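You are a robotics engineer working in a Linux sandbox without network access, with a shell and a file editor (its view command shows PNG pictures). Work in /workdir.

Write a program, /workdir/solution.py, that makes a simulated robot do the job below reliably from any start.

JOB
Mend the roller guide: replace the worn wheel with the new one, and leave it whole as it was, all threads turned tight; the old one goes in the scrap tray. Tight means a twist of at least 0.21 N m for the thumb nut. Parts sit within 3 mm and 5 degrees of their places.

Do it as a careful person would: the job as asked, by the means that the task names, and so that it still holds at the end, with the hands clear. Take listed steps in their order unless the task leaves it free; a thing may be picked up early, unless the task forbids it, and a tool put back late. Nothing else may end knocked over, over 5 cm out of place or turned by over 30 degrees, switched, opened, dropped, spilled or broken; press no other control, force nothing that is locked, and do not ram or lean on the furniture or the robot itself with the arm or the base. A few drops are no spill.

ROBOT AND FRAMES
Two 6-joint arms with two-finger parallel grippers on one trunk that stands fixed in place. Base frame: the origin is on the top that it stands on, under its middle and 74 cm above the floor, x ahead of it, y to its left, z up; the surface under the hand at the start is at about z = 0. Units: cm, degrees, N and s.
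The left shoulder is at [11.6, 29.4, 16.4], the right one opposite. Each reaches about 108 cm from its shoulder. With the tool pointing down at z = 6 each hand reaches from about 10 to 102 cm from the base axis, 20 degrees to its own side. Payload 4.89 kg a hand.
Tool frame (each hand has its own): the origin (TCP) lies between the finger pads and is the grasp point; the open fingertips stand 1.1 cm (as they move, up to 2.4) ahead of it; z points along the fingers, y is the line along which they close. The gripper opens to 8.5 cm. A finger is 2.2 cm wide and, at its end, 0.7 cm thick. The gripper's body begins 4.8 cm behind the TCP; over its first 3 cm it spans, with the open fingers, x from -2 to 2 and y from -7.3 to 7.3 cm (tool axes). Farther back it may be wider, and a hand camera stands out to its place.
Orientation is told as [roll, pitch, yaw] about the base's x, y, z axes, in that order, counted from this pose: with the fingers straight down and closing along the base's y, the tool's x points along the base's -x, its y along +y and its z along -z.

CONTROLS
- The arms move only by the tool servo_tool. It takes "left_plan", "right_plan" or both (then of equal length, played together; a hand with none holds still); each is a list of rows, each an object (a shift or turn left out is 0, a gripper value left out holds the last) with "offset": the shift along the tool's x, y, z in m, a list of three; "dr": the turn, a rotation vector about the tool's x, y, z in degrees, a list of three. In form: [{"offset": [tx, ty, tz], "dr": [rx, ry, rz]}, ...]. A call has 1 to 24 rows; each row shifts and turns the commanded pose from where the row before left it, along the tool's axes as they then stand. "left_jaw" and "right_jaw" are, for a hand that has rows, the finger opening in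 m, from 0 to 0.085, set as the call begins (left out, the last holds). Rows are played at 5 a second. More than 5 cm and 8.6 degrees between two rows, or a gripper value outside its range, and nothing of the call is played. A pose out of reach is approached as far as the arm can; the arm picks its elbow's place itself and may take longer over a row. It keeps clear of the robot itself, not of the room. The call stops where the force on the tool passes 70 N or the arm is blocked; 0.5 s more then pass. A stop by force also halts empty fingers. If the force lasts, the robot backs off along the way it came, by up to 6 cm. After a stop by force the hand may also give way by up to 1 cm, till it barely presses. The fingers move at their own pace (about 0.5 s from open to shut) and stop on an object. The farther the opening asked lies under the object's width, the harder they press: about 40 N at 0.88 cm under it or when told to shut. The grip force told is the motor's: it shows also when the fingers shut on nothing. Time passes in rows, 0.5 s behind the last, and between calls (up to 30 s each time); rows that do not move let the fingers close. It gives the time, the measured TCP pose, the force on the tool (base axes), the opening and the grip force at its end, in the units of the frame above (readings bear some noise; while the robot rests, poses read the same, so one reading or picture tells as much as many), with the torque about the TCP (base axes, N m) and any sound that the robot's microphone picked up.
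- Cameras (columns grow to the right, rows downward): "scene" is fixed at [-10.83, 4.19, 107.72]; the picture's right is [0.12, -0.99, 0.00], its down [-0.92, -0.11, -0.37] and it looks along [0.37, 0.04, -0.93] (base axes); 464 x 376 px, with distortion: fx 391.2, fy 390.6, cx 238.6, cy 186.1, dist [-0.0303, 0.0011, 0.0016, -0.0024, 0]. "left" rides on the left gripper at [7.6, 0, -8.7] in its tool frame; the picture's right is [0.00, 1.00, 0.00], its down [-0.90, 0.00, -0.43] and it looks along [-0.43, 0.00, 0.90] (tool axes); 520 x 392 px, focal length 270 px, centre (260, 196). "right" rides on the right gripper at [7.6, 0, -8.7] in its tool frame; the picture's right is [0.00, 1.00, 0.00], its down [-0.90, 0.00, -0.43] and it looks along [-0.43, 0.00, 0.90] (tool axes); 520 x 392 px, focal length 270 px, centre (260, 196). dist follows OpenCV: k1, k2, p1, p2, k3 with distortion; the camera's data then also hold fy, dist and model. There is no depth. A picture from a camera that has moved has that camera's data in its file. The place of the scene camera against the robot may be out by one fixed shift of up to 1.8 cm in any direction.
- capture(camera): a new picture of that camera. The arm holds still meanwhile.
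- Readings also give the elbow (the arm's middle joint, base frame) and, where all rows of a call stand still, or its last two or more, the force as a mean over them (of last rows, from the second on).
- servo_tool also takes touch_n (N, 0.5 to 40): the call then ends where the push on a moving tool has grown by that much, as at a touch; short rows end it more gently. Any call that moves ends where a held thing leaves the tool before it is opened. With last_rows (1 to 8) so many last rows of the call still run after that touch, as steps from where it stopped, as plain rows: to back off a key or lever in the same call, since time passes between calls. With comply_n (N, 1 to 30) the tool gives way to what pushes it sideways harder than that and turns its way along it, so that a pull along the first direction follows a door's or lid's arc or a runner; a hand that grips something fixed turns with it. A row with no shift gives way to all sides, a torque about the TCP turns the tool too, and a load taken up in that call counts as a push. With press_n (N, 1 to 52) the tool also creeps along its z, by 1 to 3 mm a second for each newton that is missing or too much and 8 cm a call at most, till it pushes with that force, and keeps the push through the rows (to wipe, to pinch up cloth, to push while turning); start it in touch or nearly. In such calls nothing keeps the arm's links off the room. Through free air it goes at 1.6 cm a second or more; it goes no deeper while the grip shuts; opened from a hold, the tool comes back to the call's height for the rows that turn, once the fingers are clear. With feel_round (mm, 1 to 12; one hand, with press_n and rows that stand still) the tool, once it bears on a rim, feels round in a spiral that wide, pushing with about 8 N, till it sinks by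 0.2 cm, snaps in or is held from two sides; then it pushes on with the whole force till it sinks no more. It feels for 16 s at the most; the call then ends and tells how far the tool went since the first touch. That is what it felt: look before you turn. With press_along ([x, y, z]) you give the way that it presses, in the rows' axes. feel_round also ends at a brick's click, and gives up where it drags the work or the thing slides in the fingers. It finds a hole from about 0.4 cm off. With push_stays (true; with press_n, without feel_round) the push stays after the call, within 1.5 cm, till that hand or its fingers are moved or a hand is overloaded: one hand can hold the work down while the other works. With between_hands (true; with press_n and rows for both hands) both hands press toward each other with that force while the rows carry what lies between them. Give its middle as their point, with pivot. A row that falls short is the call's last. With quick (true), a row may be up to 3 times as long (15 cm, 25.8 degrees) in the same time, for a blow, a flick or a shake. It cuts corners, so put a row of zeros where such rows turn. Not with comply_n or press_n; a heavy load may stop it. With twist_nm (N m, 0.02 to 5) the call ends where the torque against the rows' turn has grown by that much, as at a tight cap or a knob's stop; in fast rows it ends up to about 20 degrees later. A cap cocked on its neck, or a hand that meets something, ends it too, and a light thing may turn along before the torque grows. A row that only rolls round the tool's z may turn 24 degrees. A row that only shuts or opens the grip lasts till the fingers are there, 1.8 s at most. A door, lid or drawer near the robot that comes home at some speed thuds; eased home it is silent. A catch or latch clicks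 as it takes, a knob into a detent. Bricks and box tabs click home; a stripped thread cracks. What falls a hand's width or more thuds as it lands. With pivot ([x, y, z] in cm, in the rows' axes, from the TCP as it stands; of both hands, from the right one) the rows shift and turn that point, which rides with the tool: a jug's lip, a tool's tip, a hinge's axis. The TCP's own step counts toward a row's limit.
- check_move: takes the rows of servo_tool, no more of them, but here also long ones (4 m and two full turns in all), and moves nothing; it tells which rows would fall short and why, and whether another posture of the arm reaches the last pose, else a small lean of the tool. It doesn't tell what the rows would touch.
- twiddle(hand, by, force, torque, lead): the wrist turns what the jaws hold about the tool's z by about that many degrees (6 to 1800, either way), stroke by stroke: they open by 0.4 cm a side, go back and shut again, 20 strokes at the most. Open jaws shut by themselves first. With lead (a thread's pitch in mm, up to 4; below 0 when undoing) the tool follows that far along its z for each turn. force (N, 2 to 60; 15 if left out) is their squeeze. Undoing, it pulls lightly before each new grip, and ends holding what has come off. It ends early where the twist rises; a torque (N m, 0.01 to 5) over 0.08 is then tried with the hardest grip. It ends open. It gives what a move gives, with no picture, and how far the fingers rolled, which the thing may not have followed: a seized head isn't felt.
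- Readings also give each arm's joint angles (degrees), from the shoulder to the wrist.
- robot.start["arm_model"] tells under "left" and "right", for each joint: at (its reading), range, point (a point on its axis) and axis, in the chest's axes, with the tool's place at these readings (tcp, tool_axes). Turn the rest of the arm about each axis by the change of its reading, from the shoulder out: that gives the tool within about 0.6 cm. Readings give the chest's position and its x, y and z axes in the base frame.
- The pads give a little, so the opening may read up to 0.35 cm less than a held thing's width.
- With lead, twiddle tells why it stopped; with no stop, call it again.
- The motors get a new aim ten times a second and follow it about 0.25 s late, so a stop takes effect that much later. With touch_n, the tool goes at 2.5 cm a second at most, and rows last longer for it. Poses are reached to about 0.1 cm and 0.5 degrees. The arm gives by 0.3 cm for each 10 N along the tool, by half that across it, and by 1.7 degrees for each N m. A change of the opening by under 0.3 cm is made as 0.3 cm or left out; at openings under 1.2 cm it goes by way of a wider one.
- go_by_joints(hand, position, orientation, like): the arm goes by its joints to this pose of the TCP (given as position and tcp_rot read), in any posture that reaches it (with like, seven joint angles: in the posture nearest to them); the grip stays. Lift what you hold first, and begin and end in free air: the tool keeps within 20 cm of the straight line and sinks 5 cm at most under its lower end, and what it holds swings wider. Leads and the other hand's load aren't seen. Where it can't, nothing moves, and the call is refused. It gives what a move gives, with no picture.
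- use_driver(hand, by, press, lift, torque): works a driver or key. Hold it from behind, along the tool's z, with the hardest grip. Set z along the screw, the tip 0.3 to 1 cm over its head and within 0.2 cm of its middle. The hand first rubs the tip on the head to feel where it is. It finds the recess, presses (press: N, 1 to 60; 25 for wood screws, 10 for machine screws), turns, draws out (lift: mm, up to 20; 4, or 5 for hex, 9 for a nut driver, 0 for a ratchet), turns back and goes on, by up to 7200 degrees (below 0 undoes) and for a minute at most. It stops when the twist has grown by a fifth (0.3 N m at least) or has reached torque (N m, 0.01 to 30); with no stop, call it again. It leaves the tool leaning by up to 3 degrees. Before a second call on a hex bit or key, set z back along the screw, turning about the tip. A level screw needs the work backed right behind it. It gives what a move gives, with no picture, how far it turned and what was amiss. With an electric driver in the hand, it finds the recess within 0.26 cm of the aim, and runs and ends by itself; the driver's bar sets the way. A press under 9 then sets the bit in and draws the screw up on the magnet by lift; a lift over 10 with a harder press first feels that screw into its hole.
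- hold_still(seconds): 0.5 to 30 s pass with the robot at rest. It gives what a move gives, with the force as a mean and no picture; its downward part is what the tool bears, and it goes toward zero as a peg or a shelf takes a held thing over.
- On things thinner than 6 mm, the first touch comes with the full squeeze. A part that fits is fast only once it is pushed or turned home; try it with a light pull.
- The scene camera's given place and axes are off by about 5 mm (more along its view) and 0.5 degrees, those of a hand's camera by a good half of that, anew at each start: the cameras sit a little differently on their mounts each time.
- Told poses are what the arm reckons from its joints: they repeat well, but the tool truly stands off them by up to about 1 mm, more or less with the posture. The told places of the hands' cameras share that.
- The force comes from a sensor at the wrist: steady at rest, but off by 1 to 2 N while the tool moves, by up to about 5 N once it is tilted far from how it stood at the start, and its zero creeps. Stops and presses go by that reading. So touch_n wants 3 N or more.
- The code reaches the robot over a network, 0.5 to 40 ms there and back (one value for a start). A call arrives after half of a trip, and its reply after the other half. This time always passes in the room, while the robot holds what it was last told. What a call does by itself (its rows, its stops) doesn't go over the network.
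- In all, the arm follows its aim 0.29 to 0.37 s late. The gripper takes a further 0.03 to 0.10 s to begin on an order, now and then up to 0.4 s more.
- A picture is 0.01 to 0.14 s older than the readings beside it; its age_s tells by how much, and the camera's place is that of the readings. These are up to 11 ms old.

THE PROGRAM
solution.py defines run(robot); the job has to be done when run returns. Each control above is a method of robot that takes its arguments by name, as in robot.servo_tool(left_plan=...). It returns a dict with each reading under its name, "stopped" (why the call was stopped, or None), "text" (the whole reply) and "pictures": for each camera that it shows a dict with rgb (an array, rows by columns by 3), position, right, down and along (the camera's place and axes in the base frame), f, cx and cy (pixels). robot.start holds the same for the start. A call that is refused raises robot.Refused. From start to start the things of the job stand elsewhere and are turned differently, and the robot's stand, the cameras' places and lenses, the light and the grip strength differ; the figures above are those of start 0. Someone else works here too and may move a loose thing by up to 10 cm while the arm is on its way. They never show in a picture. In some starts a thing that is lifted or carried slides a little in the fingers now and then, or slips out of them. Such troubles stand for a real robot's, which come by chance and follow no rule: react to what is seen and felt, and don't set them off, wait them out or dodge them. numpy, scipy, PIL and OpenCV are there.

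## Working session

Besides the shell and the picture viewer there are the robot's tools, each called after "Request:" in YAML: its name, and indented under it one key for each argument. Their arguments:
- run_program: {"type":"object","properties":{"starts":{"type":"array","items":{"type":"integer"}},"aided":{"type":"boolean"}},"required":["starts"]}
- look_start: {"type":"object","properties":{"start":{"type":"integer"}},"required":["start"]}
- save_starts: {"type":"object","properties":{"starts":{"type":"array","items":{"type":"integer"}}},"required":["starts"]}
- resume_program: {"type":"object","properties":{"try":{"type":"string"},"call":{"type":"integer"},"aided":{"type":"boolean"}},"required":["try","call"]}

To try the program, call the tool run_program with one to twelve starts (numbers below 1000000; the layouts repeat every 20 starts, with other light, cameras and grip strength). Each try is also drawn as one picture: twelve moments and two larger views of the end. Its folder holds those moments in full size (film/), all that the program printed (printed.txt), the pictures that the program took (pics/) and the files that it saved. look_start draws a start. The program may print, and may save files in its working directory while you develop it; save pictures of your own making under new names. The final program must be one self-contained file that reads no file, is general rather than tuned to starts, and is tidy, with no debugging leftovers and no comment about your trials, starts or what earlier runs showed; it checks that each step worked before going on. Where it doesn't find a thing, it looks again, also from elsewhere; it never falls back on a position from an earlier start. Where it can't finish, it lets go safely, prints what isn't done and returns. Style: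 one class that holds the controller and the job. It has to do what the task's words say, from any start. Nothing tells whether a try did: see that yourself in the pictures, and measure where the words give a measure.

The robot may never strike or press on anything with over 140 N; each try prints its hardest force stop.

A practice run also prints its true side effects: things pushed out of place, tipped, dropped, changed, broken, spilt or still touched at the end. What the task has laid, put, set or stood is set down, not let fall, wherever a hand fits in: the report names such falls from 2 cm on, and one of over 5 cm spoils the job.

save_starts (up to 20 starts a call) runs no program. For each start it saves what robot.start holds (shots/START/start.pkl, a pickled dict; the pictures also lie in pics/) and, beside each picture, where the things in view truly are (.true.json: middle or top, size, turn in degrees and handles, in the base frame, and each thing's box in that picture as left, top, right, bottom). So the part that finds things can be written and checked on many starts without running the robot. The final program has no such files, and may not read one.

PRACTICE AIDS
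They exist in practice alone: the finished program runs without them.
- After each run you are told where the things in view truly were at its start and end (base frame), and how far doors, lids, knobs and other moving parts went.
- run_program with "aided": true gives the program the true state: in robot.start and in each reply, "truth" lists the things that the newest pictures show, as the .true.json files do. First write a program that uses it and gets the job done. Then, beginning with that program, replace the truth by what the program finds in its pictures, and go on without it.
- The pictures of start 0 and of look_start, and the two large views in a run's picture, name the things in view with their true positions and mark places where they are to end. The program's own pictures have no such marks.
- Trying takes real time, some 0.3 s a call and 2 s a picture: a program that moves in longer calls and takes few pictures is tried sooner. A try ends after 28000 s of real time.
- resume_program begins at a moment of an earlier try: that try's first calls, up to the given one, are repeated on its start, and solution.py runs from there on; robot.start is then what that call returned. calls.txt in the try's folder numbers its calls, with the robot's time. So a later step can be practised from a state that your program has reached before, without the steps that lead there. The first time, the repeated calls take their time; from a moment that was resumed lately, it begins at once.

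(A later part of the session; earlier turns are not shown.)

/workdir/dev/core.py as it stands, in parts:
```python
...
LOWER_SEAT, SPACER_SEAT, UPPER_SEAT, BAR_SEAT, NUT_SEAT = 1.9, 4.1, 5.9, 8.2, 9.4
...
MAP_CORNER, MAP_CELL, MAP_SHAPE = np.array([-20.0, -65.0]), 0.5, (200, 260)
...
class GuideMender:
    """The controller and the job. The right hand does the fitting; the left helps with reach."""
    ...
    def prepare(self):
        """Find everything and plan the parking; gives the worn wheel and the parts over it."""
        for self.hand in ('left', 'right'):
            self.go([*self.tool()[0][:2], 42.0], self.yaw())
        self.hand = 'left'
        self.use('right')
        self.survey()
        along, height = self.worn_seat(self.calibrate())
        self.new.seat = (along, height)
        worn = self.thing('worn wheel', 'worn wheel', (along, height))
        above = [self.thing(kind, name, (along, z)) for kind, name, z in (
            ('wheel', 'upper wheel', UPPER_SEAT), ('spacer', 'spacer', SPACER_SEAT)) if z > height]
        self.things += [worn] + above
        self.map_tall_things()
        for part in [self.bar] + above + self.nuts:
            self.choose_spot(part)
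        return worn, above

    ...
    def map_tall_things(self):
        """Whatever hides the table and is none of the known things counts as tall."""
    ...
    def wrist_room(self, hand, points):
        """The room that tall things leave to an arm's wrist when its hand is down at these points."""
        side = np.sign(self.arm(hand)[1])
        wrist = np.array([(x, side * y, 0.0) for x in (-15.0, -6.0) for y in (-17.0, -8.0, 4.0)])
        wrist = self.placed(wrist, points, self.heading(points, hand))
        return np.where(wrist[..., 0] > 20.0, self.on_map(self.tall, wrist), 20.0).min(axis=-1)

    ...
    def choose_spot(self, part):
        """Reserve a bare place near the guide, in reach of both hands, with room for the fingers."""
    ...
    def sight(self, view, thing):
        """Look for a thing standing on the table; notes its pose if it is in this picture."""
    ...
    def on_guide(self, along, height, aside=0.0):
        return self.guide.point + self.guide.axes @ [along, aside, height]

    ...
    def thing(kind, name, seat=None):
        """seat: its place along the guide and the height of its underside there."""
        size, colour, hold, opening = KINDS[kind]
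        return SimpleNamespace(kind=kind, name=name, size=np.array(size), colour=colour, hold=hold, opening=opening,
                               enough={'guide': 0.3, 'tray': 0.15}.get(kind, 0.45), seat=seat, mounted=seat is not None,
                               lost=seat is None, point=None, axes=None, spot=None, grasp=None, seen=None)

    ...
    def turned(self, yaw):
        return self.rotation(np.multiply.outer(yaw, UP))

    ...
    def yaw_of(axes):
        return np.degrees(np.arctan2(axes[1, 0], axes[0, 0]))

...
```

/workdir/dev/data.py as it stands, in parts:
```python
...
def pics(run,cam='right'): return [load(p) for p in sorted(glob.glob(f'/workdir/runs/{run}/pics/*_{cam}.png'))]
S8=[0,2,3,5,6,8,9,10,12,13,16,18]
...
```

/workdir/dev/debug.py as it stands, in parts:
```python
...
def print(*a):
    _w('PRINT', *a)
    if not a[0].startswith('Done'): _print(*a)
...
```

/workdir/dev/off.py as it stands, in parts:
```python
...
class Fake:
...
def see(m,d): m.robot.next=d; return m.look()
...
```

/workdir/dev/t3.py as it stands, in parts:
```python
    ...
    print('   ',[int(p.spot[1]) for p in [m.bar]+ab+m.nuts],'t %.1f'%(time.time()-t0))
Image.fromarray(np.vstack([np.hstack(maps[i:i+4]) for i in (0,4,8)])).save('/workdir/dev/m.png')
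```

```bash
cd /workdir && sed -n 380,720p dev/core.py
```

```text
            twists.append(self.twist() - max(zero, 0.0))
            if min(twists[-2:]) > TIGHT:
                return True
        return False

    def regrip(self, nut, by, rise=0.0, squeeze=0.7):
        """Let go of a nut on its stud, roll the wrist by that much and take hold again."""
        self.held = None
        self.set_jaw(nut.opening - 0.3)
        self.play([self.row(-rise * UP)] + self.roll(by, 23.8))
        self.grip(nut, squeeze)

    def holds_fast(self):
        """Pull lightly on the held nut, and stay so: does its thread hold it back?"""
        self.play([STILL] * 2)
        before = self.force()[2]
        self.play([self.row(-0.25 * UP)] + [STILL] * 3)
        return self.force()[2] < before - 2.5

    def ease(self, zero):
        """Give way to a sideways load on the hand; tells whether there was one."""
        self.play([STILL] * 2)
        load = (self.force() - zero) * [1.0, 1.0, 0.0]
        if np.linalg.norm(load) < 2.0:
            return False
        self.shift([np.clip(0.015 * load, -0.25, 0.25)], 0.2)
        return True

    # ------------------------------------------------------------------ room to work

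    def map_tall_things(self):
        """Whatever hides the table and is none of the known things counts as tall."""
        cells = self.map_cells()
        blocked = ~self.bare & (self.outside(self.guide, cells, (4.5, 1.5)) > 0)
        for thing in (self.tray, self.new):
            blocked &= self.outside(thing, cells) > 1.3 * thing.size[2]
        blocked = cv2.morphologyEx(blocked.astype(np.uint8), cv2.MORPH_OPEN, np.ones((5, 5), np.uint8))
        for middle, radius in ((np.zeros(2), 7.0), (self.arm('left')[0], 10.0), (self.arm('right')[0], 10.0)):
            blocked |= np.linalg.norm(cells[..., :2] - middle, axis=2) < radius
        self.tall = MAP_CELL * (cv2.distanceTransform(1 - blocked, cv2.DIST_L2, 5)
                                - cv2.distanceTransform(blocked, cv2.DIST_L2, 5))

    def map_cells(self):
        flat = MAP_CORNER + MAP_CELL * np.moveaxis(np.indices(MAP_SHAPE), 0, -1)
        return np.dstack([flat, np.zeros(MAP_SHAPE)])

    def on_map(self, layer, points):
        index = np.clip(np.rint((points[..., :2] - MAP_CORNER) / MAP_CELL), 0, np.array(MAP_SHAPE) - 1)
        return layer[index[..., 0].astype(int), index[..., 1].astype(int)]

    def outside(self, thing, points, wider=(0.0, 0.0), at=None):
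        """How far points lie outside a thing's footprint (negative: inside)."""
        point, axes = at or (thing.point, thing.axes)
        local = (points[..., :2] - point[:2]) @ axes[:2, :2]
        if thing.size[0] == thing.size[1]:
            return np.linalg.norm(local, axis=-1) - thing.size[0] / 2
        over = np.abs(local) - thing.size[:2] / 2 - wider
        return np.linalg.norm(np.maximum(over, 0), axis=-1) + np.minimum(over.max(axis=-1), 0)

    def body(self, part, opening):
        """Points on the gripper, its camera and a part in it, about the TCP at zero yaw."""
        half = opening / 2
        finger = ((half + 0.8, -2.4), (half + 1.6, 0.0), (min(half + 3.2, 7.3), 2.4), (7.3, 4.8), (3.5, 4.8))
        points = [(x, side * y, z) for x in (-1.4, 1.4) for side in (-1, 1) for y, z in finger]
        points += [(x, y, 7.0) for x in (-10.0, -7.0, -4.0, 4.0) for y in (-2.0, 2.0)]
        if part:
            points += list(self.footprint(part) - (part.hold + 0.5) * UP)
        return np.array(points)

    def footprint(self, part, wider=0.0):
        length, width = part.size[:2] / 2 + wider
        if part.kind != 'bar':
            return np.vstack([self.circle(length, 0.0, 12)[0], np.zeros(3)])
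        return np.array([(x, y, 0.0) for x in np.linspace(-length, length, 15) for y in (-width, width)])

    def placed(self, shape, points, yaws):
        """A shape's points for each of the poses."""
        return np.asarray(points)[:, None] + shape @ self.turned(yaws).transpose(0, 2, 1)

    def gaps(self, points, part=None, spots=False):
        """The room that each set of points leaves to the known things, and to the tall ones."""
        near = np.full(points.shape[:-1], 20.0)
        for thing in self.things:
            if thing is part or thing is self.held:
                continue
            places = [(thing.point, thing.axes)] if not (thing.mounted or thing.point is None) else []
            if spots and thing.spot:
                places.append((thing.spot[0], self.turned(thing.spot[1])))
            for place in places:
                aside = self.outside(thing, points, at=place)
                aside = np.abs(aside + 0.15) - 0.15 if thing is self.tray and not spots else aside
                near = np.minimum(near, np.maximum(aside, points[..., 2] - place[0][2] - thing.size[2]))
        tall = points[..., 2] - TALL
        if self.tall is not None:
            tall = np.maximum(tall, self.on_map(self.tall, points))
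        return near.min(axis=-1), tall.min(axis=-1)

    def wrist_room(self, hand, points):
        """The room that tall things leave to an arm's wrist when its hand is down at these points."""
        side = np.sign(self.arm(hand)[1])
        wrist = np.array([(x, side * y, 0.0) for x in (-15.0, -6.0) for y in (-17.0, -8.0, 4.0)])
        wrist = self.placed(wrist, points, self.heading(points, hand))
        return np.where(wrist[..., 0] > 20.0, self.on_map(self.tall, wrist), 20.0).min(axis=-1)

    def grasp_yaw(self, part, hand, point):
        """The best yaw for that hand to hold a part at that point, or None; takes the hand into use."""
        if not self.in_reach(hand, point):
            return None
        self.use(hand)
        middle, lie = self.heading(point), self.yaw_of(part.axes)
        yaws = self.nearest(lie + np.arange(0, 360, 180 if part.kind == 'bar' else 15), 360, middle)
        yaws = np.clip(yaws, middle - 170, middle + 170)
        aim = point + part.hold * UP
        near, tall = self.gaps(self.placed(self.body(None, part.opening), [aim] * len(yaws), yaws), part)
        merit = (2 * np.minimum(near, 1.5) + np.minimum(tall, 3.0) - np.abs(yaws - middle) / 400
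                 + 0.6 * np.isclose(self.nearest(yaws, 360, lie), lie))
        return next((yaw for yaw in yaws[np.argsort(-merit)][:12] if self.can_reach(aim, yaw)), None)

    def choose_spot(self, part):
        """Reserve a bare place near the guide, in reach of both hands, with room for the fingers."""
        cells = self.map_cells()[::3, ::3].reshape(-1, 3)
        cells = cells[self.on_map(self.bare, cells) & (cells[:, 0] > 9.0)
                      & self.in_reach('left', cells, 2.0) & self.in_reach('right', cells, 2.0)]
        cells = cells[self.wrist_room('right', cells) > 0]
        across = self.yaw_of(self.guide.axes)
        way = np.abs((cells - self.on_guide(*part.seat)) @ self.guide.axes) @ [1.3, 1.0, 0.0]
        best = (-np.inf, None)
        for yaw in across + np.arange(-90, 91, 15 if part.kind == 'bar' else 45):
            yaws = np.full(len(cells), yaw)
            foot = self.placed(self.footprint(part, 0.8), cells, yaws)
            hand = self.placed(self.body(None, part.opening), cells + part.hold * UP, yaws)
            room = np.minimum.reduce([self.gaps(foot, part, True)[0] - 1.2, self.gaps(foot, part, True)[1],
                                      *self.gaps(hand, part, True)])
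            merit = np.minimum(room, 2.5) - way / 20 - abs(yaw - across) / 300
            merit[~self.on_map(self.bare, foot).all(axis=1) | (room < 0.3)] = -np.inf
            if merit.max() > best[0]:
                best = (merit.max(), (cells[merit.argmax()], yaw))
        if best[1] is None:
            raise RuntimeError(f'there is no free place for the {part.name}')
        part.spot = best[1]

    # ------------------------------------------------------------------ finding things

    def survey(self):
        """Look over the table until the guide, the tray and the new wheel have been seen."""
        wanted = [self.guide, self.tray, self.new]
        for count, view in enumerate(self.lookouts()):
            wanted = [thing for thing in wanted if not self.sight(view, thing)]
            if count > 1 and not wanted:
                self.sight(view, self.tray)
                return
        raise RuntimeError(f'the {wanted[0].name} is nowhere to be seen')

    def lookouts(self):
        for x, y, yaw in LOOKOUTS:
            point = np.array([x, y if self.hand == 'right' else -y, 40.0])
            yaw = self.nearest(yaw if self.hand == 'right' else -yaw, 360, self.heading(point))
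            self.go(point, yaw, 8.5)
            yield self.look()

    def find(self, thing, must=False):
        """Look for a thing from over its last place, then from all over the table."""
        if not thing.lost:
            return True
        point = np.array([*thing.point[:2], 29.0])
        views = []
        if self.in_reach(self.hand, point):
            views = (self.look() for yaw in self.nearest(self.yaw() + np.array([0, 180]), 360, self.heading(point))
                     if self.go(point, yaw, 8.5) is None)
        if any(self.sight(view, thing) for source in (views, self.lookouts()) for view in source):
            return True
        if must:
            raise RuntimeError(f'the {thing.name} is nowhere to be seen')
        return False

    def calibrate(self):
        """Fit the camera's seat on the hand to views of the whole guide; gives a slanting view."""
        across, views = self.yaw_of(self.guide.axes), []
        for along, aside, z, turn in ((0.0, 0.0, 21.0, 90), (0.0, 0.0, 21.0, 0), (STUDS[1], 0.0, 17.5, 0),
                                      (0.0, 5.0, 21.0, -90), (0.0, 0.0, 21.0, -180), (STUDS[0], 0.0, 17.5, -180)):
            point = self.on_guide(along, z, aside)
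            self.go(point, self.within_roll(across + turn, point), 8.5)
            views.append(self.look())
        found = self.match(views, self.guide, [1, 1, 0, 0, 0, 2], mount=[0.4] * 3 + [0.5] * 3, reach=10)
        if found.score < 0.25:
            raise RuntimeError('the guide does not look as it should')
        self.guide.point, self.guide.axes, self.mount[self.hand] = found.point, found.axes, found.mount
        views[3].eye, views[3].axes = self.camera(views[3], found.mount)
        return views[3]

    def locate_guide(self, aside=0.0):
        """Measure the guide afresh from its side, searching for it if it has been moved."""
        for _ in range(3):
            self.find(self.guide, must=True)
            turn = 90 if self.yaw() > self.yaw_of(self.guide.axes) and not aside else -90
            point = self.on_guide(0.0, 21.0, aside)
            self.go(point, self.within_roll(self.yaw_of(self.guide.axes) + turn, point))
            view, before = self.look(), self.guide.point
            self.guide.lost = not self.sight(view, self.guide)
            if not self.guide.lost and np.linalg.norm(self.guide.point - before) < 1.0:
                return view
        raise RuntimeError('the guide cannot be measured')

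    def tread_shades(self, view):
        """How orange each wheel's tread is against the others, by pin and level."""
        shades = np.zeros((3, 2))
        for i, along in enumerate(PINS):
            for j, z in enumerate((LOWER_SEAT, UPPER_SEAT)):
                rim, normals = self.circle(2.6, 1.1, 36)
                rim = rim + self.on_guide(along, z)
                facing = normals @ (self.guide.axes[:, 1] * np.sign((view.eye - rim[0]) @ self.guide.axes[:, 1]))
                rgb = self.sample(view.rgb, self.project(view, rim[facing > 0.85])[None])[0]
                shades[i, j] = np.median(rgb[:, 0] - rgb[:, 2])
        return shades / np.median(shades, axis=0)

    def worn_seat(self, view):
        shades = self.tread_shades(view)
        if (shades < 0.6).sum() != 1:
            raise RuntimeError('no single worn wheel is to be seen')
        pin, level = np.unravel_index(shades.argmin(), shades.shape)
        return PINS[pin], (LOWER_SEAT, UPPER_SEAT)[level]

    def sits_right(self, part, view):
        """Is the part on the guide, level and at its height? The spacer is judged by touch alone."""
        if part.kind == 'spacer':
            return True
        part.point, part.axes = self.on_guide(*part.seat), self.guide.axes
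        found = self.match([view], part, [0.15, 0.15, 0.5, 0, 2 * (part.kind == 'bar'), 0.5 * (part.kind == 'bar')])
        return (found.score > 0.25 and np.linalg.norm(found.point - part.point) < 0.3
                and found.axes[2, 2] > np.cos(np.radians(1.2)))

    def sight(self, view, thing):
        """Look for a thing standing on the table; notes its pose if it is in this picture."""
        seeds, long = self.blobs(view, thing), thing.size[0] > thing.size[1]
        known = 90.0 if thing.axes is None else self.yaw_of(thing.axes)
        if long and thing.point is not None:
            seeds.append((thing.point * [1, 1, 0], known))
        if thing is self.tray:
            seeds += [(point, yaw + 90) for point, yaw in seeds]
        others = [other.point for other in self.things if other.kind == thing.kind and other is not thing
                  and not (other.mounted or other.lost or other is self.held)]
        best, best_merit = None, -np.inf
        for point, yaw in seeds:
            axes = self.turned(self.nearest(yaw, 180, known) if long else known)
            found = self.match([view], thing, [2, 2, 0, 0, 0, 5 * long], at=(point, axes), around='table', reach=12)
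            if thing is self.guide:
                rims = np.vstack([self.circle(2.2, UPPER_SEAT + 2.2)[0] + [along, 0, 0] for along in PINS])
                pixels = self.project(view, found.point + rims @ found.axes.T)[None]
                found.score *= self.sample(view.colours['orange'], pixels).mean() > 0.1
            merit = found.score - (0 if long or thing.point is None else np.linalg.norm(found.point - thing.point) / 20)
            if (found.score > thing.enough and merit > best_merit
                    and all(np.linalg.norm(found.point - other) > 2.0 for other in others)):
                best, best_merit = found, merit
        if best:
            thing.point, thing.axes, thing.lost = best.point, best.axes, False
        return best is not None

    def blobs(self, view, thing):
        """Places and yaws of the patches that have a thing's colour and about its size."""
        mask = (self.colour(view, thing.colour) > 0.5).astype(np.uint8)
        mask = cv2.morphologyEx(mask, cv2.MORPH_CLOSE, np.ones((5, 5), np.uint8))
        seeds = []
        for contour in cv2.findContours(mask, cv2.RETR_LIST, cv2.CHAIN_APPROX_NONE)[0]:
            rays = np.c_[(contour[:, 0] - view.centre) / view.focal, np.ones(len(contour))] @ view.axes
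            if len(contour) < 16 or rays[:, 2].max() > -0.2:
                continue
            points = view.eye + rays * ((0.6 * thing.size[2] - view.eye[2]) / rays[:, 2:])
            middle, sides, yaw = cv2.minAreaRect(points[:, :2].astype(np.float32))
            size = np.sort(sides)[::-1]
            if np.all(size > 0.7 * thing.size[:2]) and np.all(size < thing.size[:2] + 1.0 + thing.size[2]):
                seeds.append((np.array([*middle, 0.0]), yaw + 90 * (sides[1] > sides[0])))
        return seeds

    def see_in_hand(self):
        """How the held part seems to lie in the tool's axes, or None if the picture does not tell."""
        part = self.held
        found = self.match([self.look()], part, [0.2, 0.03, 0.5, 0, 3, 0], at=self.held_pose(), reach=12)
        tcp, tool = self.tool()
        return (tool.T @ (found.point - tcp), tool.T @ found.axes) if found.score > 0.3 else None

    def review_grasp(self):
        """Compare the held part with how it was first seen, and allow for a slide in the fingers."""
        part, now = self.held, self.see_in_hand()
        if now and part.seen and abs((now[0] - part.seen[0]) @ [0.82, 0, 0.57]) > 0.12:
            part.grasp = (part.grasp[0] + now[0] - part.seen[0], now[1] @ part.seen[1].T @ part.grasp[1])
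            part.seen = now

    # ------------------------------------------------------------------ pictures

    def look(self):
        view = self.digest(self.robot.capture(camera=self.hand)['pictures'][self.hand])
        table = cv2.morphologyEx(view.colours['table'], cv2.MORPH_OPEN, np.ones((7, 7), np.uint8))
        self.bare |= self.sample(table, self.project(view, self.map_cells())) > 0.7
        return view

    def digest(self, picture):
        """A picture with its camera, and soft masks of colours as judged against the green table."""
        rgb = np.asarray(picture['rgb'], np.float32)
        soft = cv2.GaussianBlur(rgb, (0, 0), 0.9) + 6
        red, blue = np.log(soft[..., 0] / soft[..., 1]), np.log(soft[..., 2] / soft[..., 1])
        green = (red + blue < -0.22) & (np.abs(red - blue) < 0.4) & (soft[..., 1] > 45)
        table = np.median(soft[green], axis=0) if green.sum() > 500 else np.float32([102, 120, 96])
        red, blue = red - np.log(table[0] / table[1]), blue - np.log(table[2] / table[1])
        light = (soft / table * np.float32([0.85, 1.0, 0.8])).max(axis=2)

        def ramp(values, none, full):
            return np.clip((values - none) / (full - none), 0, 1)

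        tint = np.abs(red - blue)
        warm = ramp(red - blue, 0.3, 0.5) * ramp(red, 0.25, 0.4)
        crimson = ramp(blue + 0.4 * red, 0.2, 0.32) * ramp(red, 0.5, 0.7)
        colours = {
            'table': ramp(red + blue, 0.24, 0.14) * ramp(tint, 0.19, 0.13)
            * ramp(light, 0.25, 0.35) * ramp(light, 1.9, 1.6),
            'pale': ramp(red + blue, 0.16, 0.28) * ramp(tint, 0.36, 0.24) * ramp(light, 0.3, 0.45),
            'blue': ramp(blue - red, 0.25, 0.42) * ramp(blue, 0.3, 0.42),
            'red': warm * crimson,
            'orange': warm * (1 - crimson) * ramp(light, 0.6, 0.8),
            'brown': ramp(red - blue, 0.2, 0.35) * (1 - crimson) * ramp(light, 1.0, 0.8),
        }
        colours['black'] = (1 - colours['table']) * ramp(tint, 0.4, 0.25) * ramp(light, 1.1, 0.85)
        colours['assembly'] = np.minimum(sum(colours[name] for name in ('pale', 'blue', 'orange', 'brown')),
                                         1 - cv2.dilate(colours['red'], np.ones((9, 9), np.uint8)))
        view = SimpleNamespace(
            rgb=cv2.GaussianBlur(rgb, (0, 0), 0.7), colours=colours, focal=picture['f'],
            centre=np.array([picture['cx'], picture['cy']]),
            told=(np.array(picture['position']), np.array([picture[k] for k in ('right', 'down', 'along')])))
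        view.eye, view.axes = self.camera(view, self.mount[self.hand])
        return view

    def camera(self, view, mount):
        eye, axes = view.told
        return eye + mount[:3] @ axes, self.rotation(mount[3:]).T @ axes

    def project(self, view, points, mount=None):
        eye, axes = self.camera(view, self.mount[self.hand] if mount is None else mount)
        seen = (points - eye) @ axes.T
        return view.centre + view.focal * seen[..., :2] / np.maximum(seen[..., 2:], 0.01)

    @staticmethod
    def colour(view, name):
```

```bash
cd /workdir && sed -n 720,1040p dev/core.py
```

```text
    def colour(view, name):
        return 1 - view.colours[name[4:]] if name.startswith('not ') else view.colours[name]

    @staticmethod
    def sample(image, pixels):
        pixels = np.clip(pixels, -10, 2000).astype(np.float32)
        return cv2.remap(image.astype(np.float32), pixels[..., 0], pixels[..., 1], cv2.INTER_LINEAR)

    def outlines(self, thing, eye, around):
        """A thing's edges seen from eye, in its own axes: points, normals, colours within and without."""
        def solid(points, normals, depth):
            near = np.sum((eye - points) * normals, axis=1) > 0
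            return points - depth * near[:, None] * UP, normals

        def knob(shift):
            points, normals = self.circle(1.545, 2.32)
            return (*solid(points + shift, normals, 1.18), 'blue', around or 'not blue')

        if thing.kind == 'guide':
            lines = [(*self.rectangle(31.0, 6.36, 1.35), 'pale', 'table')]
            if not self.mount[self.hand].any():
                around = None
                lines += [(*self.rectangle(30.1, 2.85, BAR_SEAT + 1.25), 'pale', 'not pale')]
                lines += [knob([along, 0.0, NUT_SEAT]) for along in STUDS]
            return lines
        if thing.kind == 'tray':
            return [(*solid(*self.rectangle(*thing.size), thing.size[2]), 'red', 'not red')]
        if thing.kind == 'nut':
            return [knob(0.0)]
        if thing.kind == 'bar':
            rim, normals = self.circle(0.55, 1.2, 12)
            holes = np.vstack([rim + [along, 0.0, 0.0] for along in PINS])
            return [(*self.rectangle(30.1, 2.85, 1.25), 'pale', around or 'not pale'),
                    (holes, -np.tile(normals, (3, 1)), 'pale', 'anything')]
        around = around or 'not ' + thing.colour
        if thing.kind == 'spacer':
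            return [(*solid(*self.circle(1.1, 1.8), 1.8), 'black', around)]
        lines = [(*solid(*self.circle(2.555, 2.1), 1.75), thing.colour, around)]
        if thing.kind == 'wheel':
            lines.append((*self.circle(1.5, 2.23), 'not orange', 'orange'))
        return lines

    def edges(self, view, mount, points, across, inner, outer, reach):
        """Search across an outline for the step from one colour to the other, to a part of a pixel."""
        pixels = self.project(view, points, mount)
        along = self.project(view, points + 0.01 * across, mount) - pixels
        normals = along[:, ::-1] * [-1, 1] / (np.linalg.norm(along, axis=1, keepdims=True) + 1e-9)
        steps = np.arange(-reach - 3, reach + 3.1, 0.5)
        lines = pixels[:, None] + steps[:, None] * normals[:, None]
        slope = 2 * np.linalg.norm(np.gradient(self.sample(view.rgb, lines), axis=1), axis=2)
        suits = self.sample(self.colour(view, inner), lines)[:, :-12]
        if outer != 'anything':
            suits = suits * self.sample(self.colour(view, outer), lines)[:, 12:]
        each, best = np.arange(len(points)), np.argmax(suits * np.sqrt(slope[:, 6:-6]), axis=1)
        peak = slope[each[:, None], best[:, None] + np.arange(3, 10)]
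        peak = (peak - peak.min(axis=1, keepdims=True)) ** 2 + 1e-6
        distance = steps[best + 6] + peak @ np.arange(-1.5, 1.6, 0.5) / peak.sum(axis=1)
        shown = np.all((lines > 1) & (lines < np.array(view.rgb.shape[1::-1]) - 2), axis=(1, 2))
        good = shown & (suits[each, best] > 0.4) & (slope[each, best + 6] > 3)
        return (pixels + distance[:, None] * normals)[good], normals[good], points[good]

    def match(self, views, thing, loose, mount=(0.0,) * 6, at=None, around=None, reach=8):
        """Fit a thing's outlines to the edges in the views.

        loose and mount tell how far its pose (shift and turn in its own axes) and the camera's seat
        may be expected to differ. The score is the share of the outlines that lies on edges.
        """
        point, axes = at or (thing.point, thing.axes)
        spread = np.array([*loose, *mount], float)
        free = np.diag(spread)[spread > 0]
        guess = np.zeros(len(free))

        def posed(guess):
            change = guess @ free
            return point + axes @ change[:3], axes @ self.rotation(change[3:6]), self.mount[self.hand] + change[6:]

        def misses(guess):
            origin, frame, seat = posed(guess)
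            return np.concatenate([np.sum((self.project(view, origin + local @ frame.T, seat) - pixels) * normals, 1)
                                   for view, pixels, normals, local in pairs])

        for reach in (reach, reach / 2, 3, 2):
            origin, frame, seat = posed(guess)
            pairs, total = [], 0
            for view in views:
                for local, normals, inner, outer in self.outlines(thing, (view.eye - origin) @ frame, around):
                    pixels, across, points = self.edges(view, seat, origin + local @ frame.T,
                                                        np.cross(UP, normals) @ frame.T, inner, outer, reach)
                    pairs.append((view, pixels, across, (points - origin) @ frame))
                    total += len(local)
            miss = misses(guess)
            slopes = np.stack([misses(guess + 1e-3 * unit) - miss for unit in np.eye(len(free))], axis=1) / 1e-3
            step = np.zeros(len(free))
            for width in (reach, reach / 2, reach / 4, reach / 4, reach / 4):
                weighted = slopes.T / (1 + ((miss + slopes @ step) / width) ** 2)
                step = -np.linalg.solve(weighted @ slopes + np.eye(len(free)), weighted @ miss + guess)
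            guess = guess + step
        origin, frame, seat = posed(guess)
        return SimpleNamespace(point=origin, axes=frame, mount=seat, score=np.sum(np.abs(misses(guess)) < 1.0) / total)

    # ------------------------------------------------------------------ moving

    def play(self, rows, jaw=None, **options):
        """Play rows with the working hand; True if a touch or twist that was asked for ended them."""
        if jaw is not None:
            options[f'{self.hand}_jaw'] = jaw / 100
        for first in range(0, len(rows), 24):
            self.state = self.robot.servo_tool(**{f'{self.hand}_plan': rows[first:first + 24]}, **options)
            if self.held and self.width() < self.held.size[1] - 0.45:
                part, part.point = self.held, self.tool()[0] * [1, 1, 0]
                self.held, part.lost = None, not part.mounted
                raise self.Mishap('it slipped out of the fingers')
            if self.state['stopped']:
                if options.keys() & {'touch_n', 'twist_nm', 'feel_round'}:
                    return True
                raise self.Mishap(f'the arm stopped ({self.state["stopped"]})')
        return False

    def set_jaw(self, opening):
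        self.play([STILL], opening)

    def row(self, offset, turn=(0.0, 0.0, 0.0)):
        return {'offset': [float(v) / 100 for v in offset], 'dr': [float(v) for v in turn]}

    def rows_through(self, poses):
        rows = []
        for (point, axes), (next_point, next_axes) in zip([self.tool()] + poses, poses):
            rows.append(self.row(axes.T @ (next_point - point),
                                 Rotation.from_matrix(axes.T @ next_axes).as_rotvec(degrees=True)))
        return rows

    def roll(self, angle, step, pitch=0.0):
        """Rows that roll the tool, clockwise seen from above, following a thread of that pitch."""
        count = int(np.ceil(abs(angle) / step))
        return [self.row(UP * pitch * angle / count / 360, UP * angle / count) for _ in range(count)]

    def shift(self, legs, step, **options):
        """Shift the hand along straight legs, given in base axes, by rows of at most that length."""
        rows, axes = [], self.tool()[1]
        for leg, step in zip(legs, np.broadcast_to(step, len(legs))):
            count = int(np.ceil(np.linalg.norm(leg) / step))
            rows += [self.row(axes.T @ leg / count) for _ in range(count)]
        return self.play(rows, **options)

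    def lower(self, height, touch, gently=()):
        """Go down to that height until a touch, slowly near the heights where one is expected."""
        top = self.tool()[0][2]
        cuts = np.unique(np.clip([height, top] + [z + d for z in gently for d in (-0.5, 0.7)], height, top))[::-1]
        steps = [0.15 if any(-0.5 < (a + b) / 2 - z < 0.7 for z in gently) else 0.5 for a, b in zip(cuts, cuts[1:])]
        return self.shift([drop * UP for drop in np.diff(cuts)], steps, touch_n=touch)

    def rise(self, height=HOVER):
        if height > self.tool()[0][2] + 0.3:
            self.shift([(height - self.tool()[0][2]) * UP], 2.5)

    def settle(self, point, axes):
        """Go straight to a pose nearby and correct what the arm falls short of."""
        for share in (1.0, 0.7, 0.7, 0.7, 0.7):
            now, frame = self.tool()
            turn = Rotation.from_matrix(frame.T @ axes).as_rotvec(degrees=True)
            if np.linalg.norm((point - now) * [1, 1, 0.5]) < 0.05 and np.linalg.norm(turn) < 0.35:
                return
            count = int(np.ceil(max(np.linalg.norm(point - now) / 2.0, np.linalg.norm(turn) / 8.0)))
            self.play(self.rows_through([(now + (point - now) * t, frame @ self.rotation(turn * t))
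                                         for t in share * np.arange(1, count + 1) / count]) + [STILL] * 2)
        if np.linalg.norm(point - self.tool()[0]) > 0.3:
            raise self.Mishap('the hand does not get to its place')

    def route(self, point, yaw, step, turn):
        """Legs (points and yaws) of a way round the arm's base; a part is carried as low as is safe."""
        start, base = self.tool()[0], self.arm(self.hand)[0]
        ends = np.array([[np.linalg.norm(p[:2] - base), np.arctan2(*(p[:2] - base)[::-1]), p[2], a]
                         for p, a in ((start, self.yaw()), (point, yaw))])
        length = np.linalg.norm((ends[1] - ends[0]) * [1.0, ends[:, 0].max(), 0.0, 0.3])
        radius, angle, floor, yaws = np.linspace(*ends, int(length / 1.2) + 2).T
        radius = np.minimum(radius, (max(start[0], point[0], AHEAD) - base[0]) / np.maximum(np.cos(angle), 0.01))
        flat = np.c_[base + radius[:, None] * np.c_[np.cos(angle), np.sin(angle)], 0 * radius]
        shape = self.body(self.held, self.width())
        margin = min(1.5, self.gaps(self.placed(shape, [start, point], ends[:, 3]))[1].min() - 0.6)
        needed, sweep = np.zeros(len(flat)), self.placed(shape, flat, yaws)
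        for z in np.arange(4.0, TALL + 7.0, 1.5):
            near, tall = self.gaps(sweep + z * UP)
            needed[(near < 1.0) | (tall < margin)] = z + 1.5
        needed[[0, -1]] = np.maximum(needed[[0, -1]], ends[:, 2])
        way = np.linspace(0.0, length, len(flat))
        slopes = needed - 1.3 * np.maximum(np.abs(way - way[:, None]) - 2.0, 0.0)
        heights = np.maximum(slopes.max(axis=1), min(floor.min(), self.held.hold + 4.0) if self.held else floor)
        path = np.c_[flat[:, :2], heights, yaws]
        legs = []
        for leg in (np.array([[*start, yaws[0]], path[0]]), path, np.array([path[-1], [*point, yaw]])):
            moves = np.diff(leg, axis=0)
            effort = np.r_[0.0, np.cumsum(np.maximum(np.linalg.norm(moves[:, :3], axis=1) / step,
                                                     np.abs(moves[:, 3]) / turn))]
            if effort[-1] > 0.01:
                marks = np.linspace(0.0, effort[-1], int(effort[-1]) + 2)[1:]
                poses = np.array([np.interp(marks, effort, values) for values in leg.T]).T
                legs.append((poses[:, :3], poses[:, 3]))
        return legs

    def go(self, point, yaw, opening=None):
        """Travel to a point with the fingers down. The yaw counts on through whole turns."""
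        point = np.array(point, float)
        if opening is not None and abs(opening - self.width()) < 0.3:
            opening = None
        for points, yaws in self.route(point, yaw, 4.4, 7.8):
            self.play(self.rows_through(list(zip(points, self.turned(yaws) @ DOWN))), opening)
            opening = None
        self.play([STILL], opening)
        if np.linalg.norm(self.tool()[0] - point) > 1.5:
            raise self.Mishap('the hand does not get to its place')

    def can_reach(self, point, yaw):
        legs = self.route(point + 7.0 * UP, yaw, 25.0, 60.0) + [([point], [yaw])]
        poses = [(p, self.turned(a) @ DOWN) for points, yaws in legs for p, a in zip(points, yaws)]
        return 'every row is in reach' in self.robot.check_move(**{f'{self.hand}_plan': self.rows_through(poses)})['text']

    def use(self, hand):
        """Make that hand the working one; the other swings back out of its way."""
        if hand != self.hand:
            side = 1.0 if self.hand == 'left' else -1.0
            self.go([*(self.arm(self.hand)[0] + [-15.5, 37.0 * side]), 62.0], 100.0 * side)
            self.hand = hand

    # ------------------------------------------------------------------ readings and geometry

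    def tool(self):
        angles = self.state[f'{self.hand}_tcp_rot']
        return (np.array(self.state[f'{self.hand}_position'], float),
                Rotation.from_euler('xyz', angles, degrees=True).as_matrix() @ DOWN)

    def yaw(self):
        joints = self.state[f'{self.hand}_joint angles']
        rolled = (joints[0] - joints[6]) * (1 if self.hand == 'right' else -1)
        return self.nearest(self.yaw_of(self.tool()[1] @ DOWN), 360, rolled)

    def width(self):
        return self.state[f'{self.hand}_gripper_width']

    def force(self):
        if f'{self.hand}_mean force' not in self.state:
            self.play([STILL] * 2)
        return np.array(self.state[f'{self.hand}_mean force'], float)

    def twist(self):
        """The torque against tightening."""
        return self.state[f'{self.hand}_wrist_torque'][2]

    def held_pose(self):
        (tcp, axes), (offset, lie) = self.tool(), self.held.grasp
        return tcp + axes @ offset, axes @ lie

    def arm(self, hand):
        """Where an arm stands, and how far its tool lies to the left of the arm's plane."""
        model = self.robot.start['arm_model'][hand]
        base = np.array(model['point'][0])
        return base[:2] + self.robot.start['chest position'][:2], (model['tcp'] - base) @ model['axis'][1]

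    def in_reach(self, hand, points, margin=0.0):
        radius = np.linalg.norm(points[..., :2] - self.arm(hand)[0], axis=-1)
        return (radius > REACH[0] + margin) & (radius < REACH[1] - margin)

    def heading(self, point, hand=None):
        """The yaw at which the wrist is in the middle of its roll, with the hand at that point."""
        base, aside = self.arm(hand or self.hand)
        x, y = (point[..., :2] - base).T
        return np.degrees(np.arctan2(y, x) - np.arcsin(np.clip(aside / np.hypot(x, y), -1, 1)))

    def within_roll(self, yaw, point):
        middle = self.heading(point)
        return np.clip(self.nearest(yaw, 360, middle), middle - 170, middle + 170)

    def on_guide(self, along, height, aside=0.0):
        return self.guide.point + self.guide.axes @ [along, aside, height]

    @staticmethod
    def thing(kind, name, seat=None):
        """seat: its place along the guide and the height of its underside there."""
        size, colour, hold, opening = KINDS[kind]
        return SimpleNamespace(kind=kind, name=name, size=np.array(size), colour=colour, hold=hold, opening=opening,
                               enough={'guide': 0.3, 'tray': 0.15}.get(kind, 0.45), seat=seat, mounted=seat is not None,
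                               lost=seat is None, point=None, axes=None, spot=None, grasp=None, seen=None)

    @staticmethod
    def circle(radius, height, count=48):
        angles = np.arange(count) * 2 * np.pi / count
        normals = np.c_[np.cos(angles), np.sin(angles), np.zeros(count)]
        return radius * normals + height * UP, normals

    @staticmethod
    def rectangle(length, width, height):
        points, normals = [], []
        for normal, out, span in (((1, 0, 0), length, width), ((0, 1, 0), width, length),
                                  ((-1, 0, 0), length, width), ((0, -1, 0), width, length)):
            steps = np.linspace(0.4 - span / 2, span / 2 - 0.4, int(8 + 1.5 * span))[:, None]
            points.append(np.multiply(normal, out / 2) + steps * np.cross(UP, normal) + height * UP)
            normals.append(np.tile(normal, (len(steps), 1)))
        return np.vstack(points), np.vstack(normals)

    @staticmethod
    def rotation(vector):
        return Rotation.from_rotvec(vector, degrees=True).as_matrix()

    def turned(self, yaw):
        return self.rotation(np.multiply.outer(yaw, UP))

    @staticmethod
    def yaw_of(axes):
        return np.degrees(np.arctan2(axes[1, 0], axes[0, 0]))

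    @staticmethod
    def nearest(angle, period, to):
        return angle + period * np.round((to - angle) / period)


def run(robot):
    GuideMender(robot).run()
```

```bash
cd /workdir && cat dev/debug.py dev/exp_drop.py dev/off.py dev/data.py dev/mk.sh dev/lg.py dev/tr.py dev/mont.py; ls runs
```

```text
# ---- development wrapper
import traceback as _tb, pickle as _pk
_T = []
_L = open('log.txt', 'w')
np.set_printoptions(precision=2, suppress=True, linewidth=200)
def _w(*a):
    _L.write(' '.join(str(x) for x in a) + '\n'); _L.flush()
class _Proxy:
    def __init__(s, r):
        s._r = r; s.start = r.start; s.Refused = r.Refused; s.n = 0; s.m = None
    def __getattr__(s, name):
        f = getattr(s._r, name)
        def g(**k):
            s.n += 1
            try:
                st = f(**k)
            except s.Refused as e:
                _w('  #', s.n, name, 'REFUSED', e); raise
            h = s.m.hand
            if name == 'check_move':
                _w('  #', s.n, 'check', st['text'][:200].replace('\n', ' | ')); return st
            if name == 'capture':
                _w('  #', s.n, 'capture')
                for t in st.get('truth', []):
                    hd = s.m.held
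                    if hd and 'centre' in t and np.linalg.norm(np.array(t['centre']) - s.m.tool()[0]) < 4.0:
                        p, R = s.m.tool()
                        _w('     TRUE held', t['name'], R.T @ (np.array(t['centre']) - p), 'tilt', t.get('tilt'), 'yaw', t['yaw'])
                _T.append((s.n, s.m.tool(), s.m.held and s.m.held.name, st.get('truth'), dict(s.m.mount), st['pictures'][h]['position']))
                _pk.dump(_T, open('truth.pkl', 'wb'))
                s.truth = st.get('truth', [])
                return st
            o = {a: b for a, b in k.items() if not a.endswith('_plan')}
            n = len(k.get(h + '_plan', []))
            known = ('time_s', 'left', 'right', 'chest')
            extra = [l[:160] for l in st['text'].split('\n') if l and not l.startswith(known) and 'as much as was asked' not in l]
            _w('  #', s.n, st['time_s'], h[0], n, o or '', st[h + '_position'], st[h + '_tcp_rot'], 'F', st.get(h + '_mean force') or st[h + '_contact_force'],
               'T', st[h + '_wrist_torque'], 'w', st[h + '_gripper_width'], st[h + '_gripper_force'], 'STOP' if st['stopped'] else '', extra or '')
            return st
        return g
def _nm(a):
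    return getattr(a, 'name', None) or ('view' if isinstance(a, SimpleNamespace) else a)
def _wrap(name, res):
    f = getattr(GuideMender, name)
    def g(self, *a, **k):
        if not res: _w(name, *[_nm(x) for x in a], k or '')
        r = f(self, *a, **k)
        if res: _w('   >', name, *res(self, a, r))
        return r
    setattr(GuideMender, name, g)
for _n in 'set_aside scrap fit final_check back_off withdraw pick_up slide_off close_in park put_in_tray set_down present slide_on unscrew screw_on start_thread tighten locate_guide calibrate'.split():
    _wrap(_n, None)
_wrap('sight', lambda m, a, r: (a[1].name, r, a[1].point, None if a[1].axes is None else round(m.yaw_of(a[1].axes), 2)))
_wrap('match', lambda m, a, r: (a[1].name, r.point, Rotation.from_matrix(r.axes).as_euler('xyz', degrees=True), round(r.score, 2)) + ((r.mount,) if len(a[0]) > 1 else ()))
_wrap('see_in_hand', lambda m, a, r: (None if r is None else (r[0], Rotation.from_matrix(r[1] @ DOWN).as_rotvec(degrees=True)), 'grasp', m.held.grasp[0]))
_wrap('choose_spot', lambda m, a, r: (a[0].name, a[0].spot))
_wrap('tread_shades', lambda m, a, r: (r.ravel(),))
for _n in 'sits_right holds_fast grasp_yaw twist ease'.split():
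    _wrap(_n, lambda m, a, r: (r,))
_print = print
def print(*a):
    _w('PRINT', *a)
    if not a[0].startswith('Done'): _print(*a)
def run(robot):
    p = _Proxy(robot); p.m = m = GuideMender(p)
    try:
        m.run()
    except Exception:
        _w(_tb.format_exc()); _print(_tb.format_exc()[-700:])

def run(robot):
    import zlib
    rng = np.random.default_rng(zlib.crc32(robot.start['text'].encode()))
    p = _Proxy(robot); p.m = m = GuideMender(p)
    names = {'nut': 'thumb nut', 'bar': 'tie bar', 'wheel': 'wheel', 'worn wheel': 'worn wheel', 'spacer': 'black spacer'}
    rec = []
    def drop(part, target, yaw):
        legs = m.route(np.array(target), yaw, 4.4, 7.8)
        poses = [(q, m.turned(a) @ DOWN) for P, Y in legs for q, a in zip(P, Y)]
        k = rng.integers(0, len(poses))
        rows = m.rows_through(poses)
        if k > 1: m.play(rows[:k - 1])
        m.held = None
        m.play(rows[max(k - 1, 0):k + 2], jaw=part.opening)
        at = poses[max(k - 1, 0)][0]
        part.point, part.lost = m.tool()[0] * [1, 1, 0], True
        m.rise()
        others = [o.point for o in m.things if o.kind == part.kind and o is not part and o.point is not None and not o.mounted]
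        if part.kind == 'wheel': others += [m.on_guide(a, z + 1.1) for a in (-7.4, 7.4) for z in (1.9, 5.9)]
        if part.kind == 'spacer': others += [m.on_guide(a, 5.0) for a in (-7.4, 7.4)]
        if part.kind == 'nut': others += [m.on_guide(o.seat[0], 10.6) for o in m.nuts if o.mounted]
        def truth():
            return [t for t in p.truth if t['name'] == names[part.kind] and all(np.linalg.norm((np.array(t['centre']) - o)[:2]) > 1.0 for o in others)]
        T, caps = [], []
        q = np.array([*part.point[:2], 29.0])
        for y in m.nearest(m.yaw() + np.array([0, 180]), 360, m.heading(q)):
            m.go(q, np.clip(y, m.heading(q) - 170, m.heading(q) + 170), 8.5); v = m.look(); T += truth(); caps.append(v.told[0])
            ok = m.sight(v, part) if part.lost else True
        if not T:
            for v in m.lookouts():
                T += truth()
                if T: caps.append(v.told[0]); break
        t = T[0] if T else None
        g = None if t is None else (np.array(t['centre']) - m.guide.point) @ m.guide.axes
        _w('DROP', part.kind, 'from', (at - m.guide.point) @ m.guide.axes, 'to', g, t and t['tilt'], 'ok' if ok else 'unseen', t and np.linalg.norm((t['centre'] - at)[:2]).round(1))
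        rec.append((part.kind, t, caps, m.mount['right'].copy(), m.guide.point, m.guide.axes, m.tray.point, m.tray.axes))
        _pk.dump(rec, open('drops.pkl', 'wb'))
        if t is not None and not ok:
            part.point = np.array([*t['centre'][:2], 0.0])
            if np.linalg.norm(g - [part.seat[0], 0, part.seat[1] + part.size[2] / 2]) < 1.2 and part is not m.new:
                part.mounted = True
        return ok
    try:
        worn, above = m.prepare()
        stack = m.nuts + [m.bar] + above + [worn]
        for part in stack:
            for i in range(3):
                try:
                    m.fetch(part, 'right')
                    m.choose_spot(part)
                    if part.kind == 'bar' and rng.random() < 0.4: m.park(); break
                    q, y = part.spot
                    drop(part, q + (part.hold + 4) * UP, m.nearest(y, 360, m.heading(q)))
                except m.Mishap as e:
                    _w('MISHAP', e); m.back_off()
                if not part.mounted: break
        for rnd in range(2):
            for part in [m.new] + stack[::-1]:
                if part.lost or part.mounted or part is worn: continue
                try:
                    if not m.pick_up(part, 'right'): continue
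                    q = m.on_guide(part.seat[0], HOVER)
                    drop(part, q, m.nearest(m.yaw_of(m.guide.axes), 180, m.yaw()))
                except m.Mishap as e:
                    _w('MISHAP', e); m.back_off()
    except Exception:
        _w(_tb.format_exc()); _print(_tb.format_exc()[-300:])
import sys,pickle,time; sys.path.insert(0,'/workdir/dev')
from data import *
from core import *
np.set_printoptions(precision=2,suppress=True,linewidth=200)
class Fake:
    Refused=KeyboardInterrupt
    def __init__(s,n=0): s.start=pickle.load(open(f'/workdir/shots/{n}/start.pkl','rb')); s.next=None
    def capture(s,camera): return {'pictures':{camera:s.next}}
def see(m,d): m.robot.next=d; return m.look()
def calib(m,V):
    f=m.match(V,m.guide,[1,1,0,0,0,2],mount=[.4]*3+[.5]*3,reach=10); m.guide.point,m.guide.axes,m.mount['right']=f.point,f.axes,f.mount; return f
import json,glob,re,numpy as np
from PIL import Image
def load(png):
    d=json.load(open(png[:-4]+'.json')); d['rgb']=np.array(Image.open(png).convert('RGB'))
    for k in('position','right','down','along'): d[k]=np.array(d[k],float)
    d['name']=png; return d
def pics(run,cam='right'): return [load(p) for p in sorted(glob.glob(f'/workdir/runs/{run}/pics/*_{cam}.png'))]
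S8=[0,2,3,5,6,8,9,10,12,13,16,18]
def truth8(s):
    t=open(f'/workdir/runs/008_start{s}/printed.txt').read()
    v=[float(x) for x in re.findall(r'-?\d+\.\d+',t[t.index('TRUTH'):])]
    return v[:2],v[2:4],v[4:7]
def proj(d,P):
    q=(np.array(P,float)-d['position'])@np.array([d['right'],d['down'],d['along']]).T
    return q[...,:2]/q[...,2:]*d['f']+[d['cx'],d['cy']]
#!/bin/bash
cd /workdir; cat dev/core.py dev/debug.py > solution.py; python -m py_compile solution.py && echo ok; rm -rf __pycache__
#!/usr/bin/env python3
"""lg.py run [from_pattern [n]] : compact log"""
import sys,re,glob
d=sorted(glob.glob('/workdir/runs/*'+sys.argv[1]))[-1]
L=open(d+'/log.txt').read().split('\n')
def c(l): return re.sub(r"np\.float64|right_|'|\s+(?=\s)|0{6,}\d|9{6,}\d",'',l).replace(', ',',')[:230]
if len(sys.argv)==2:
    print('\n'.join(c(l) for l in L if not l.startswith('  #') and '> match' not in l and not re.match(r'locate_guide|close_in|set_down|   > (ease False|holds_fast True|sight roller guide True|spot_is_free True)',l) or 'STOP [' in l or 'heard' in l))
else:
    a=sys.argv[2]; n=int(sys.argv[3]) if len(sys.argv)>3 else 30; k=int(sys.argv[4]) if len(sys.argv)>4 else 0
    i=[j for j,l in enumerate(L) if re.search(a,l)][k]
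    print('\n'.join(c(l) for l in (L[i:i+n] if n>0 else L[max(0,i+n):i+2])))
import pickle,sys,glob,numpy as np
d=sorted(glob.glob('/workdir/runs/*'+sys.argv[1]))[-1]
T=pickle.load(open(d+'/truth.pkl','rb'))
for name in sys.argv[2:]:
    last=None
    for n,tool,held,tr,mount,pos in T:
        v=[(t.get('centre'),t['yaw'],t.get('tilt')) for t in tr or [] if t['name']==name]
        if v and v!=last: print(name,n,v); last=v
import sys
from PIL import Image, ImageDraw
out=sys.argv[1]; cols=int(sys.argv[2]); sc=float(sys.argv[3]); fs=sys.argv[4:]
w,h=int(520*sc),int(392*sc)
W=Image.new('RGB',(w*cols,h*((len(fs)+cols-1)//cols)))
for i,f in enumerate(fs):
    im=Image.open(f).convert('RGB'); im=im.resize((int(im.width*sc),int(im.height*sc)),Image.BICUBIC)
    ImageDraw.Draw(im).text((3,3),'/'.join(f.split('/')[-3:]),fill=(255,255,0))
    W.paste(im,(w*(i%cols),h*(i//cols)))
W.save(out)
002_start1
003_start1
004_start0
004_start14
004_start15
004_start19
005_start7
006_start7
007_start7
008_start0
008_start10
008_start12
008_start13
008_start16
008_start18
008_start2
008_start3
008_start5
008_start6
008_start8
008_start9
009_start7
010_start0
010_start1
010_start7
011_start12
011_start13
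011_start14
011_start17
011_start19
011_start2
011_start3
011_start4
011_start5
011_start6
011_start8
011_start9
```

```bash
cd /workdir && cat > dev/t7.py <<'EOF'
from off import *
import cv2
tiles=[]
for s in S8:
    m=GuideMender(Fake(s)); P=pics(f'008_start{s}')
    wanted=[m.guide,m.tray,m.new]
    for d in P:
        if d['position'][2]>38:
            v=see(m,d); wanted=[t for t in wanted if not m.sight(v,t)]
        else: see(m,d)
    if wanted: print(s,'missing',[t.name for t in wanted]); continue
    above=[m.thing(k,n,(0.0,z)) for k,n,z in (('wheel','upper wheel',UPPER_SEAT),('spacer','spacer',SPACER_SEAT))]
    m.things+=above
    m.map_tall_things(); out=[]
    t0=time.time()
    img=np.dstack([m.bare*120+40]*3).astype(np.uint8); img[m.tall<0]=(0,0,160)
    img=cv2.resize(img,None,fx=2,fy=2,interpolation=0)
    def px(p): q=(np.array(p)[...,:2]-MAP_CORNER)/MAP_CELL*2; return np.int32(q[...,::-1])
    def box(t,p,a,c):
        l,w=t.size[:2]/2; Q=np.array([[l,w,0],[l,-w,0],[-l,-w,0],[-l,w,0]])@a.T+p
        cv2.polylines(img,[px(Q)],True,c,1)
    for t in (m.guide,m.tray,m.new): box(t,t.point,t.axes,(255,255,255))
    for p in [m.bar]+above+m.nuts:
        try:
            m.choose_spot(p); box(p,p.spot[0],m.turned(p.spot[1]),(0,255,255))
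            out.append('%s(%.0f,%.0f)w%.0f'%(p.kind,*p.spot[0][:2],m.wrist_room('right',p.spot[0][None])[0]))
        except RuntimeError as e: out.append(str(e))
    print(s,m.guide.point[:2],round(m.yaw_of(m.guide.axes)),out,round(time.time()-t0,1))
    img=img[::-1,::-1].copy(); cv2.putText(img,str(s),(5,20),0,0.7,(255,255,0),2); tiles.append(img[60:340,40:480] if 0 else img[50:380,50:470])
    cv2.putText(tiles[-1],str(s),(5,20),0,0.7,(255,255,0),2)
while len(tiles)%4: tiles.append(0*tiles[0])
cv2.imwrite('/workdir/dev/m.png',np.vstack([np.hstack(tiles[i:i+4]) for i in range(0,len(tiles),4)]))
EOF
python - <<'EOF'
import re
s=open('/workdir/dev/core.py').read()
s=s.replace("""        cells = cells[self.wrist_room('right', cells) > 0]
        across = self.yaw_of(self.guide.axes)
        way = np.abs((cells - self.on_guide(*part.seat)) @ self.guide.axes) @ [1.3, 1.0, 0.0]
""","""        across = self.yaw_of(self.guide.axes)
        cost = np.abs((cells - self.on_guide(*part.seat)) @ self.guide.axes) @ [0.1, 0.05, 0.0]
        cost += 0.25 * np.maximum(-self.wrist_room('right', cells), 0.0)
""")
s=s.replace("merit = np.minimum(room, 2.5) - way / 20 - abs(yaw - across) / 300","merit = np.minimum(room, 2.5) - cost - abs(yaw - across) / 300")
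open('/workdir/dev/core.py','w').write(s)
EOF
cd dev && python t7.py
```

```text
0 [26.35  9.77] 90 ['bar(10,13)w16', 'wheel(40,-8)w12', 'spacer(18,13)w13', 'nut(16,-6)w10', 'nut(34,-14)w6'] 0.6
2 [31.1   5.05] 90 ['bar(44,6)w-1', 'wheel(18,2)w15', 'spacer(18,-6)w10', 'nut(19,-14)w11', 'nut(40,25)w6'] 0.6
3 [31.34  4.88] 90 ['bar(44,6)w9', 'wheel(18,6)w15', 'spacer(18,-4)w13', 'nut(20,-11)w7', 'nut(19,16)w18'] 0.7
5 [21.64  9.79] 90 ['bar(64,8)w-5', 'wheel(12,10)w8', 'spacer(24,-16)w8', 'nut(20,-11)w7', 'nut(32,31)w-8'] 0.5
6 [31.09  9.91] 90 ['bar(18,10)w16', 'wheel(44,2)w12', 'spacer(10,12)w16', 'nut(44,-6)w15', 'nut(34,34)w4'] 0.6
8 [31.54  9.84] 90 ['bar(14,8)w19', 'wheel(43,6)w8', 'spacer(22,10)w15', 'nut(43,-4)w15', 'nut(34,34)w2'] 0.6
9 [26.7   4.76] 90 ['bar(13,10)w12', 'wheel(13,-12)w12', 'spacer(19,4)w8', 'nut(26,-17)w5', 'nut(19,16)w8'] 0.4
10 [26.58  9.94] 90 ['bar(25,-16)w5', 'wheel(10,13)w16', 'spacer(18,14)w10', 'nut(16,-4)w13', 'nut(34,30)w-3'] 0.6
12 [20.91 -0.29] 90 ['bar(37,-16)w14', 'wheel(10,12)w16', 'spacer(10,-12)w11', 'nut(46,-17)w7', 'nut(30,19)w2'] 0.5
13 [26.67  4.87] 90 ['bar(13,10)w18', 'wheel(38,-5)w13', 'spacer(36,4)w8', 'nut(26,-17)w4', 'nut(34,25)w2'] 0.6
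16 [31.91 -5.24] 90 ['bar(18,-5)w12', 'wheel(10,-8)w16', 'spacer(24,-5)w14', 'nut(42,-20)w14', 'nut(40,14)w-0'] 0.6
18 [26.48 -0.18] 90 ['bar(40,1)w0', 'wheel(13,10)w18', 'spacer(13,-10)w15', 'nut(34,-20)w5', 'nut(34,20)w7'] 0.5
```

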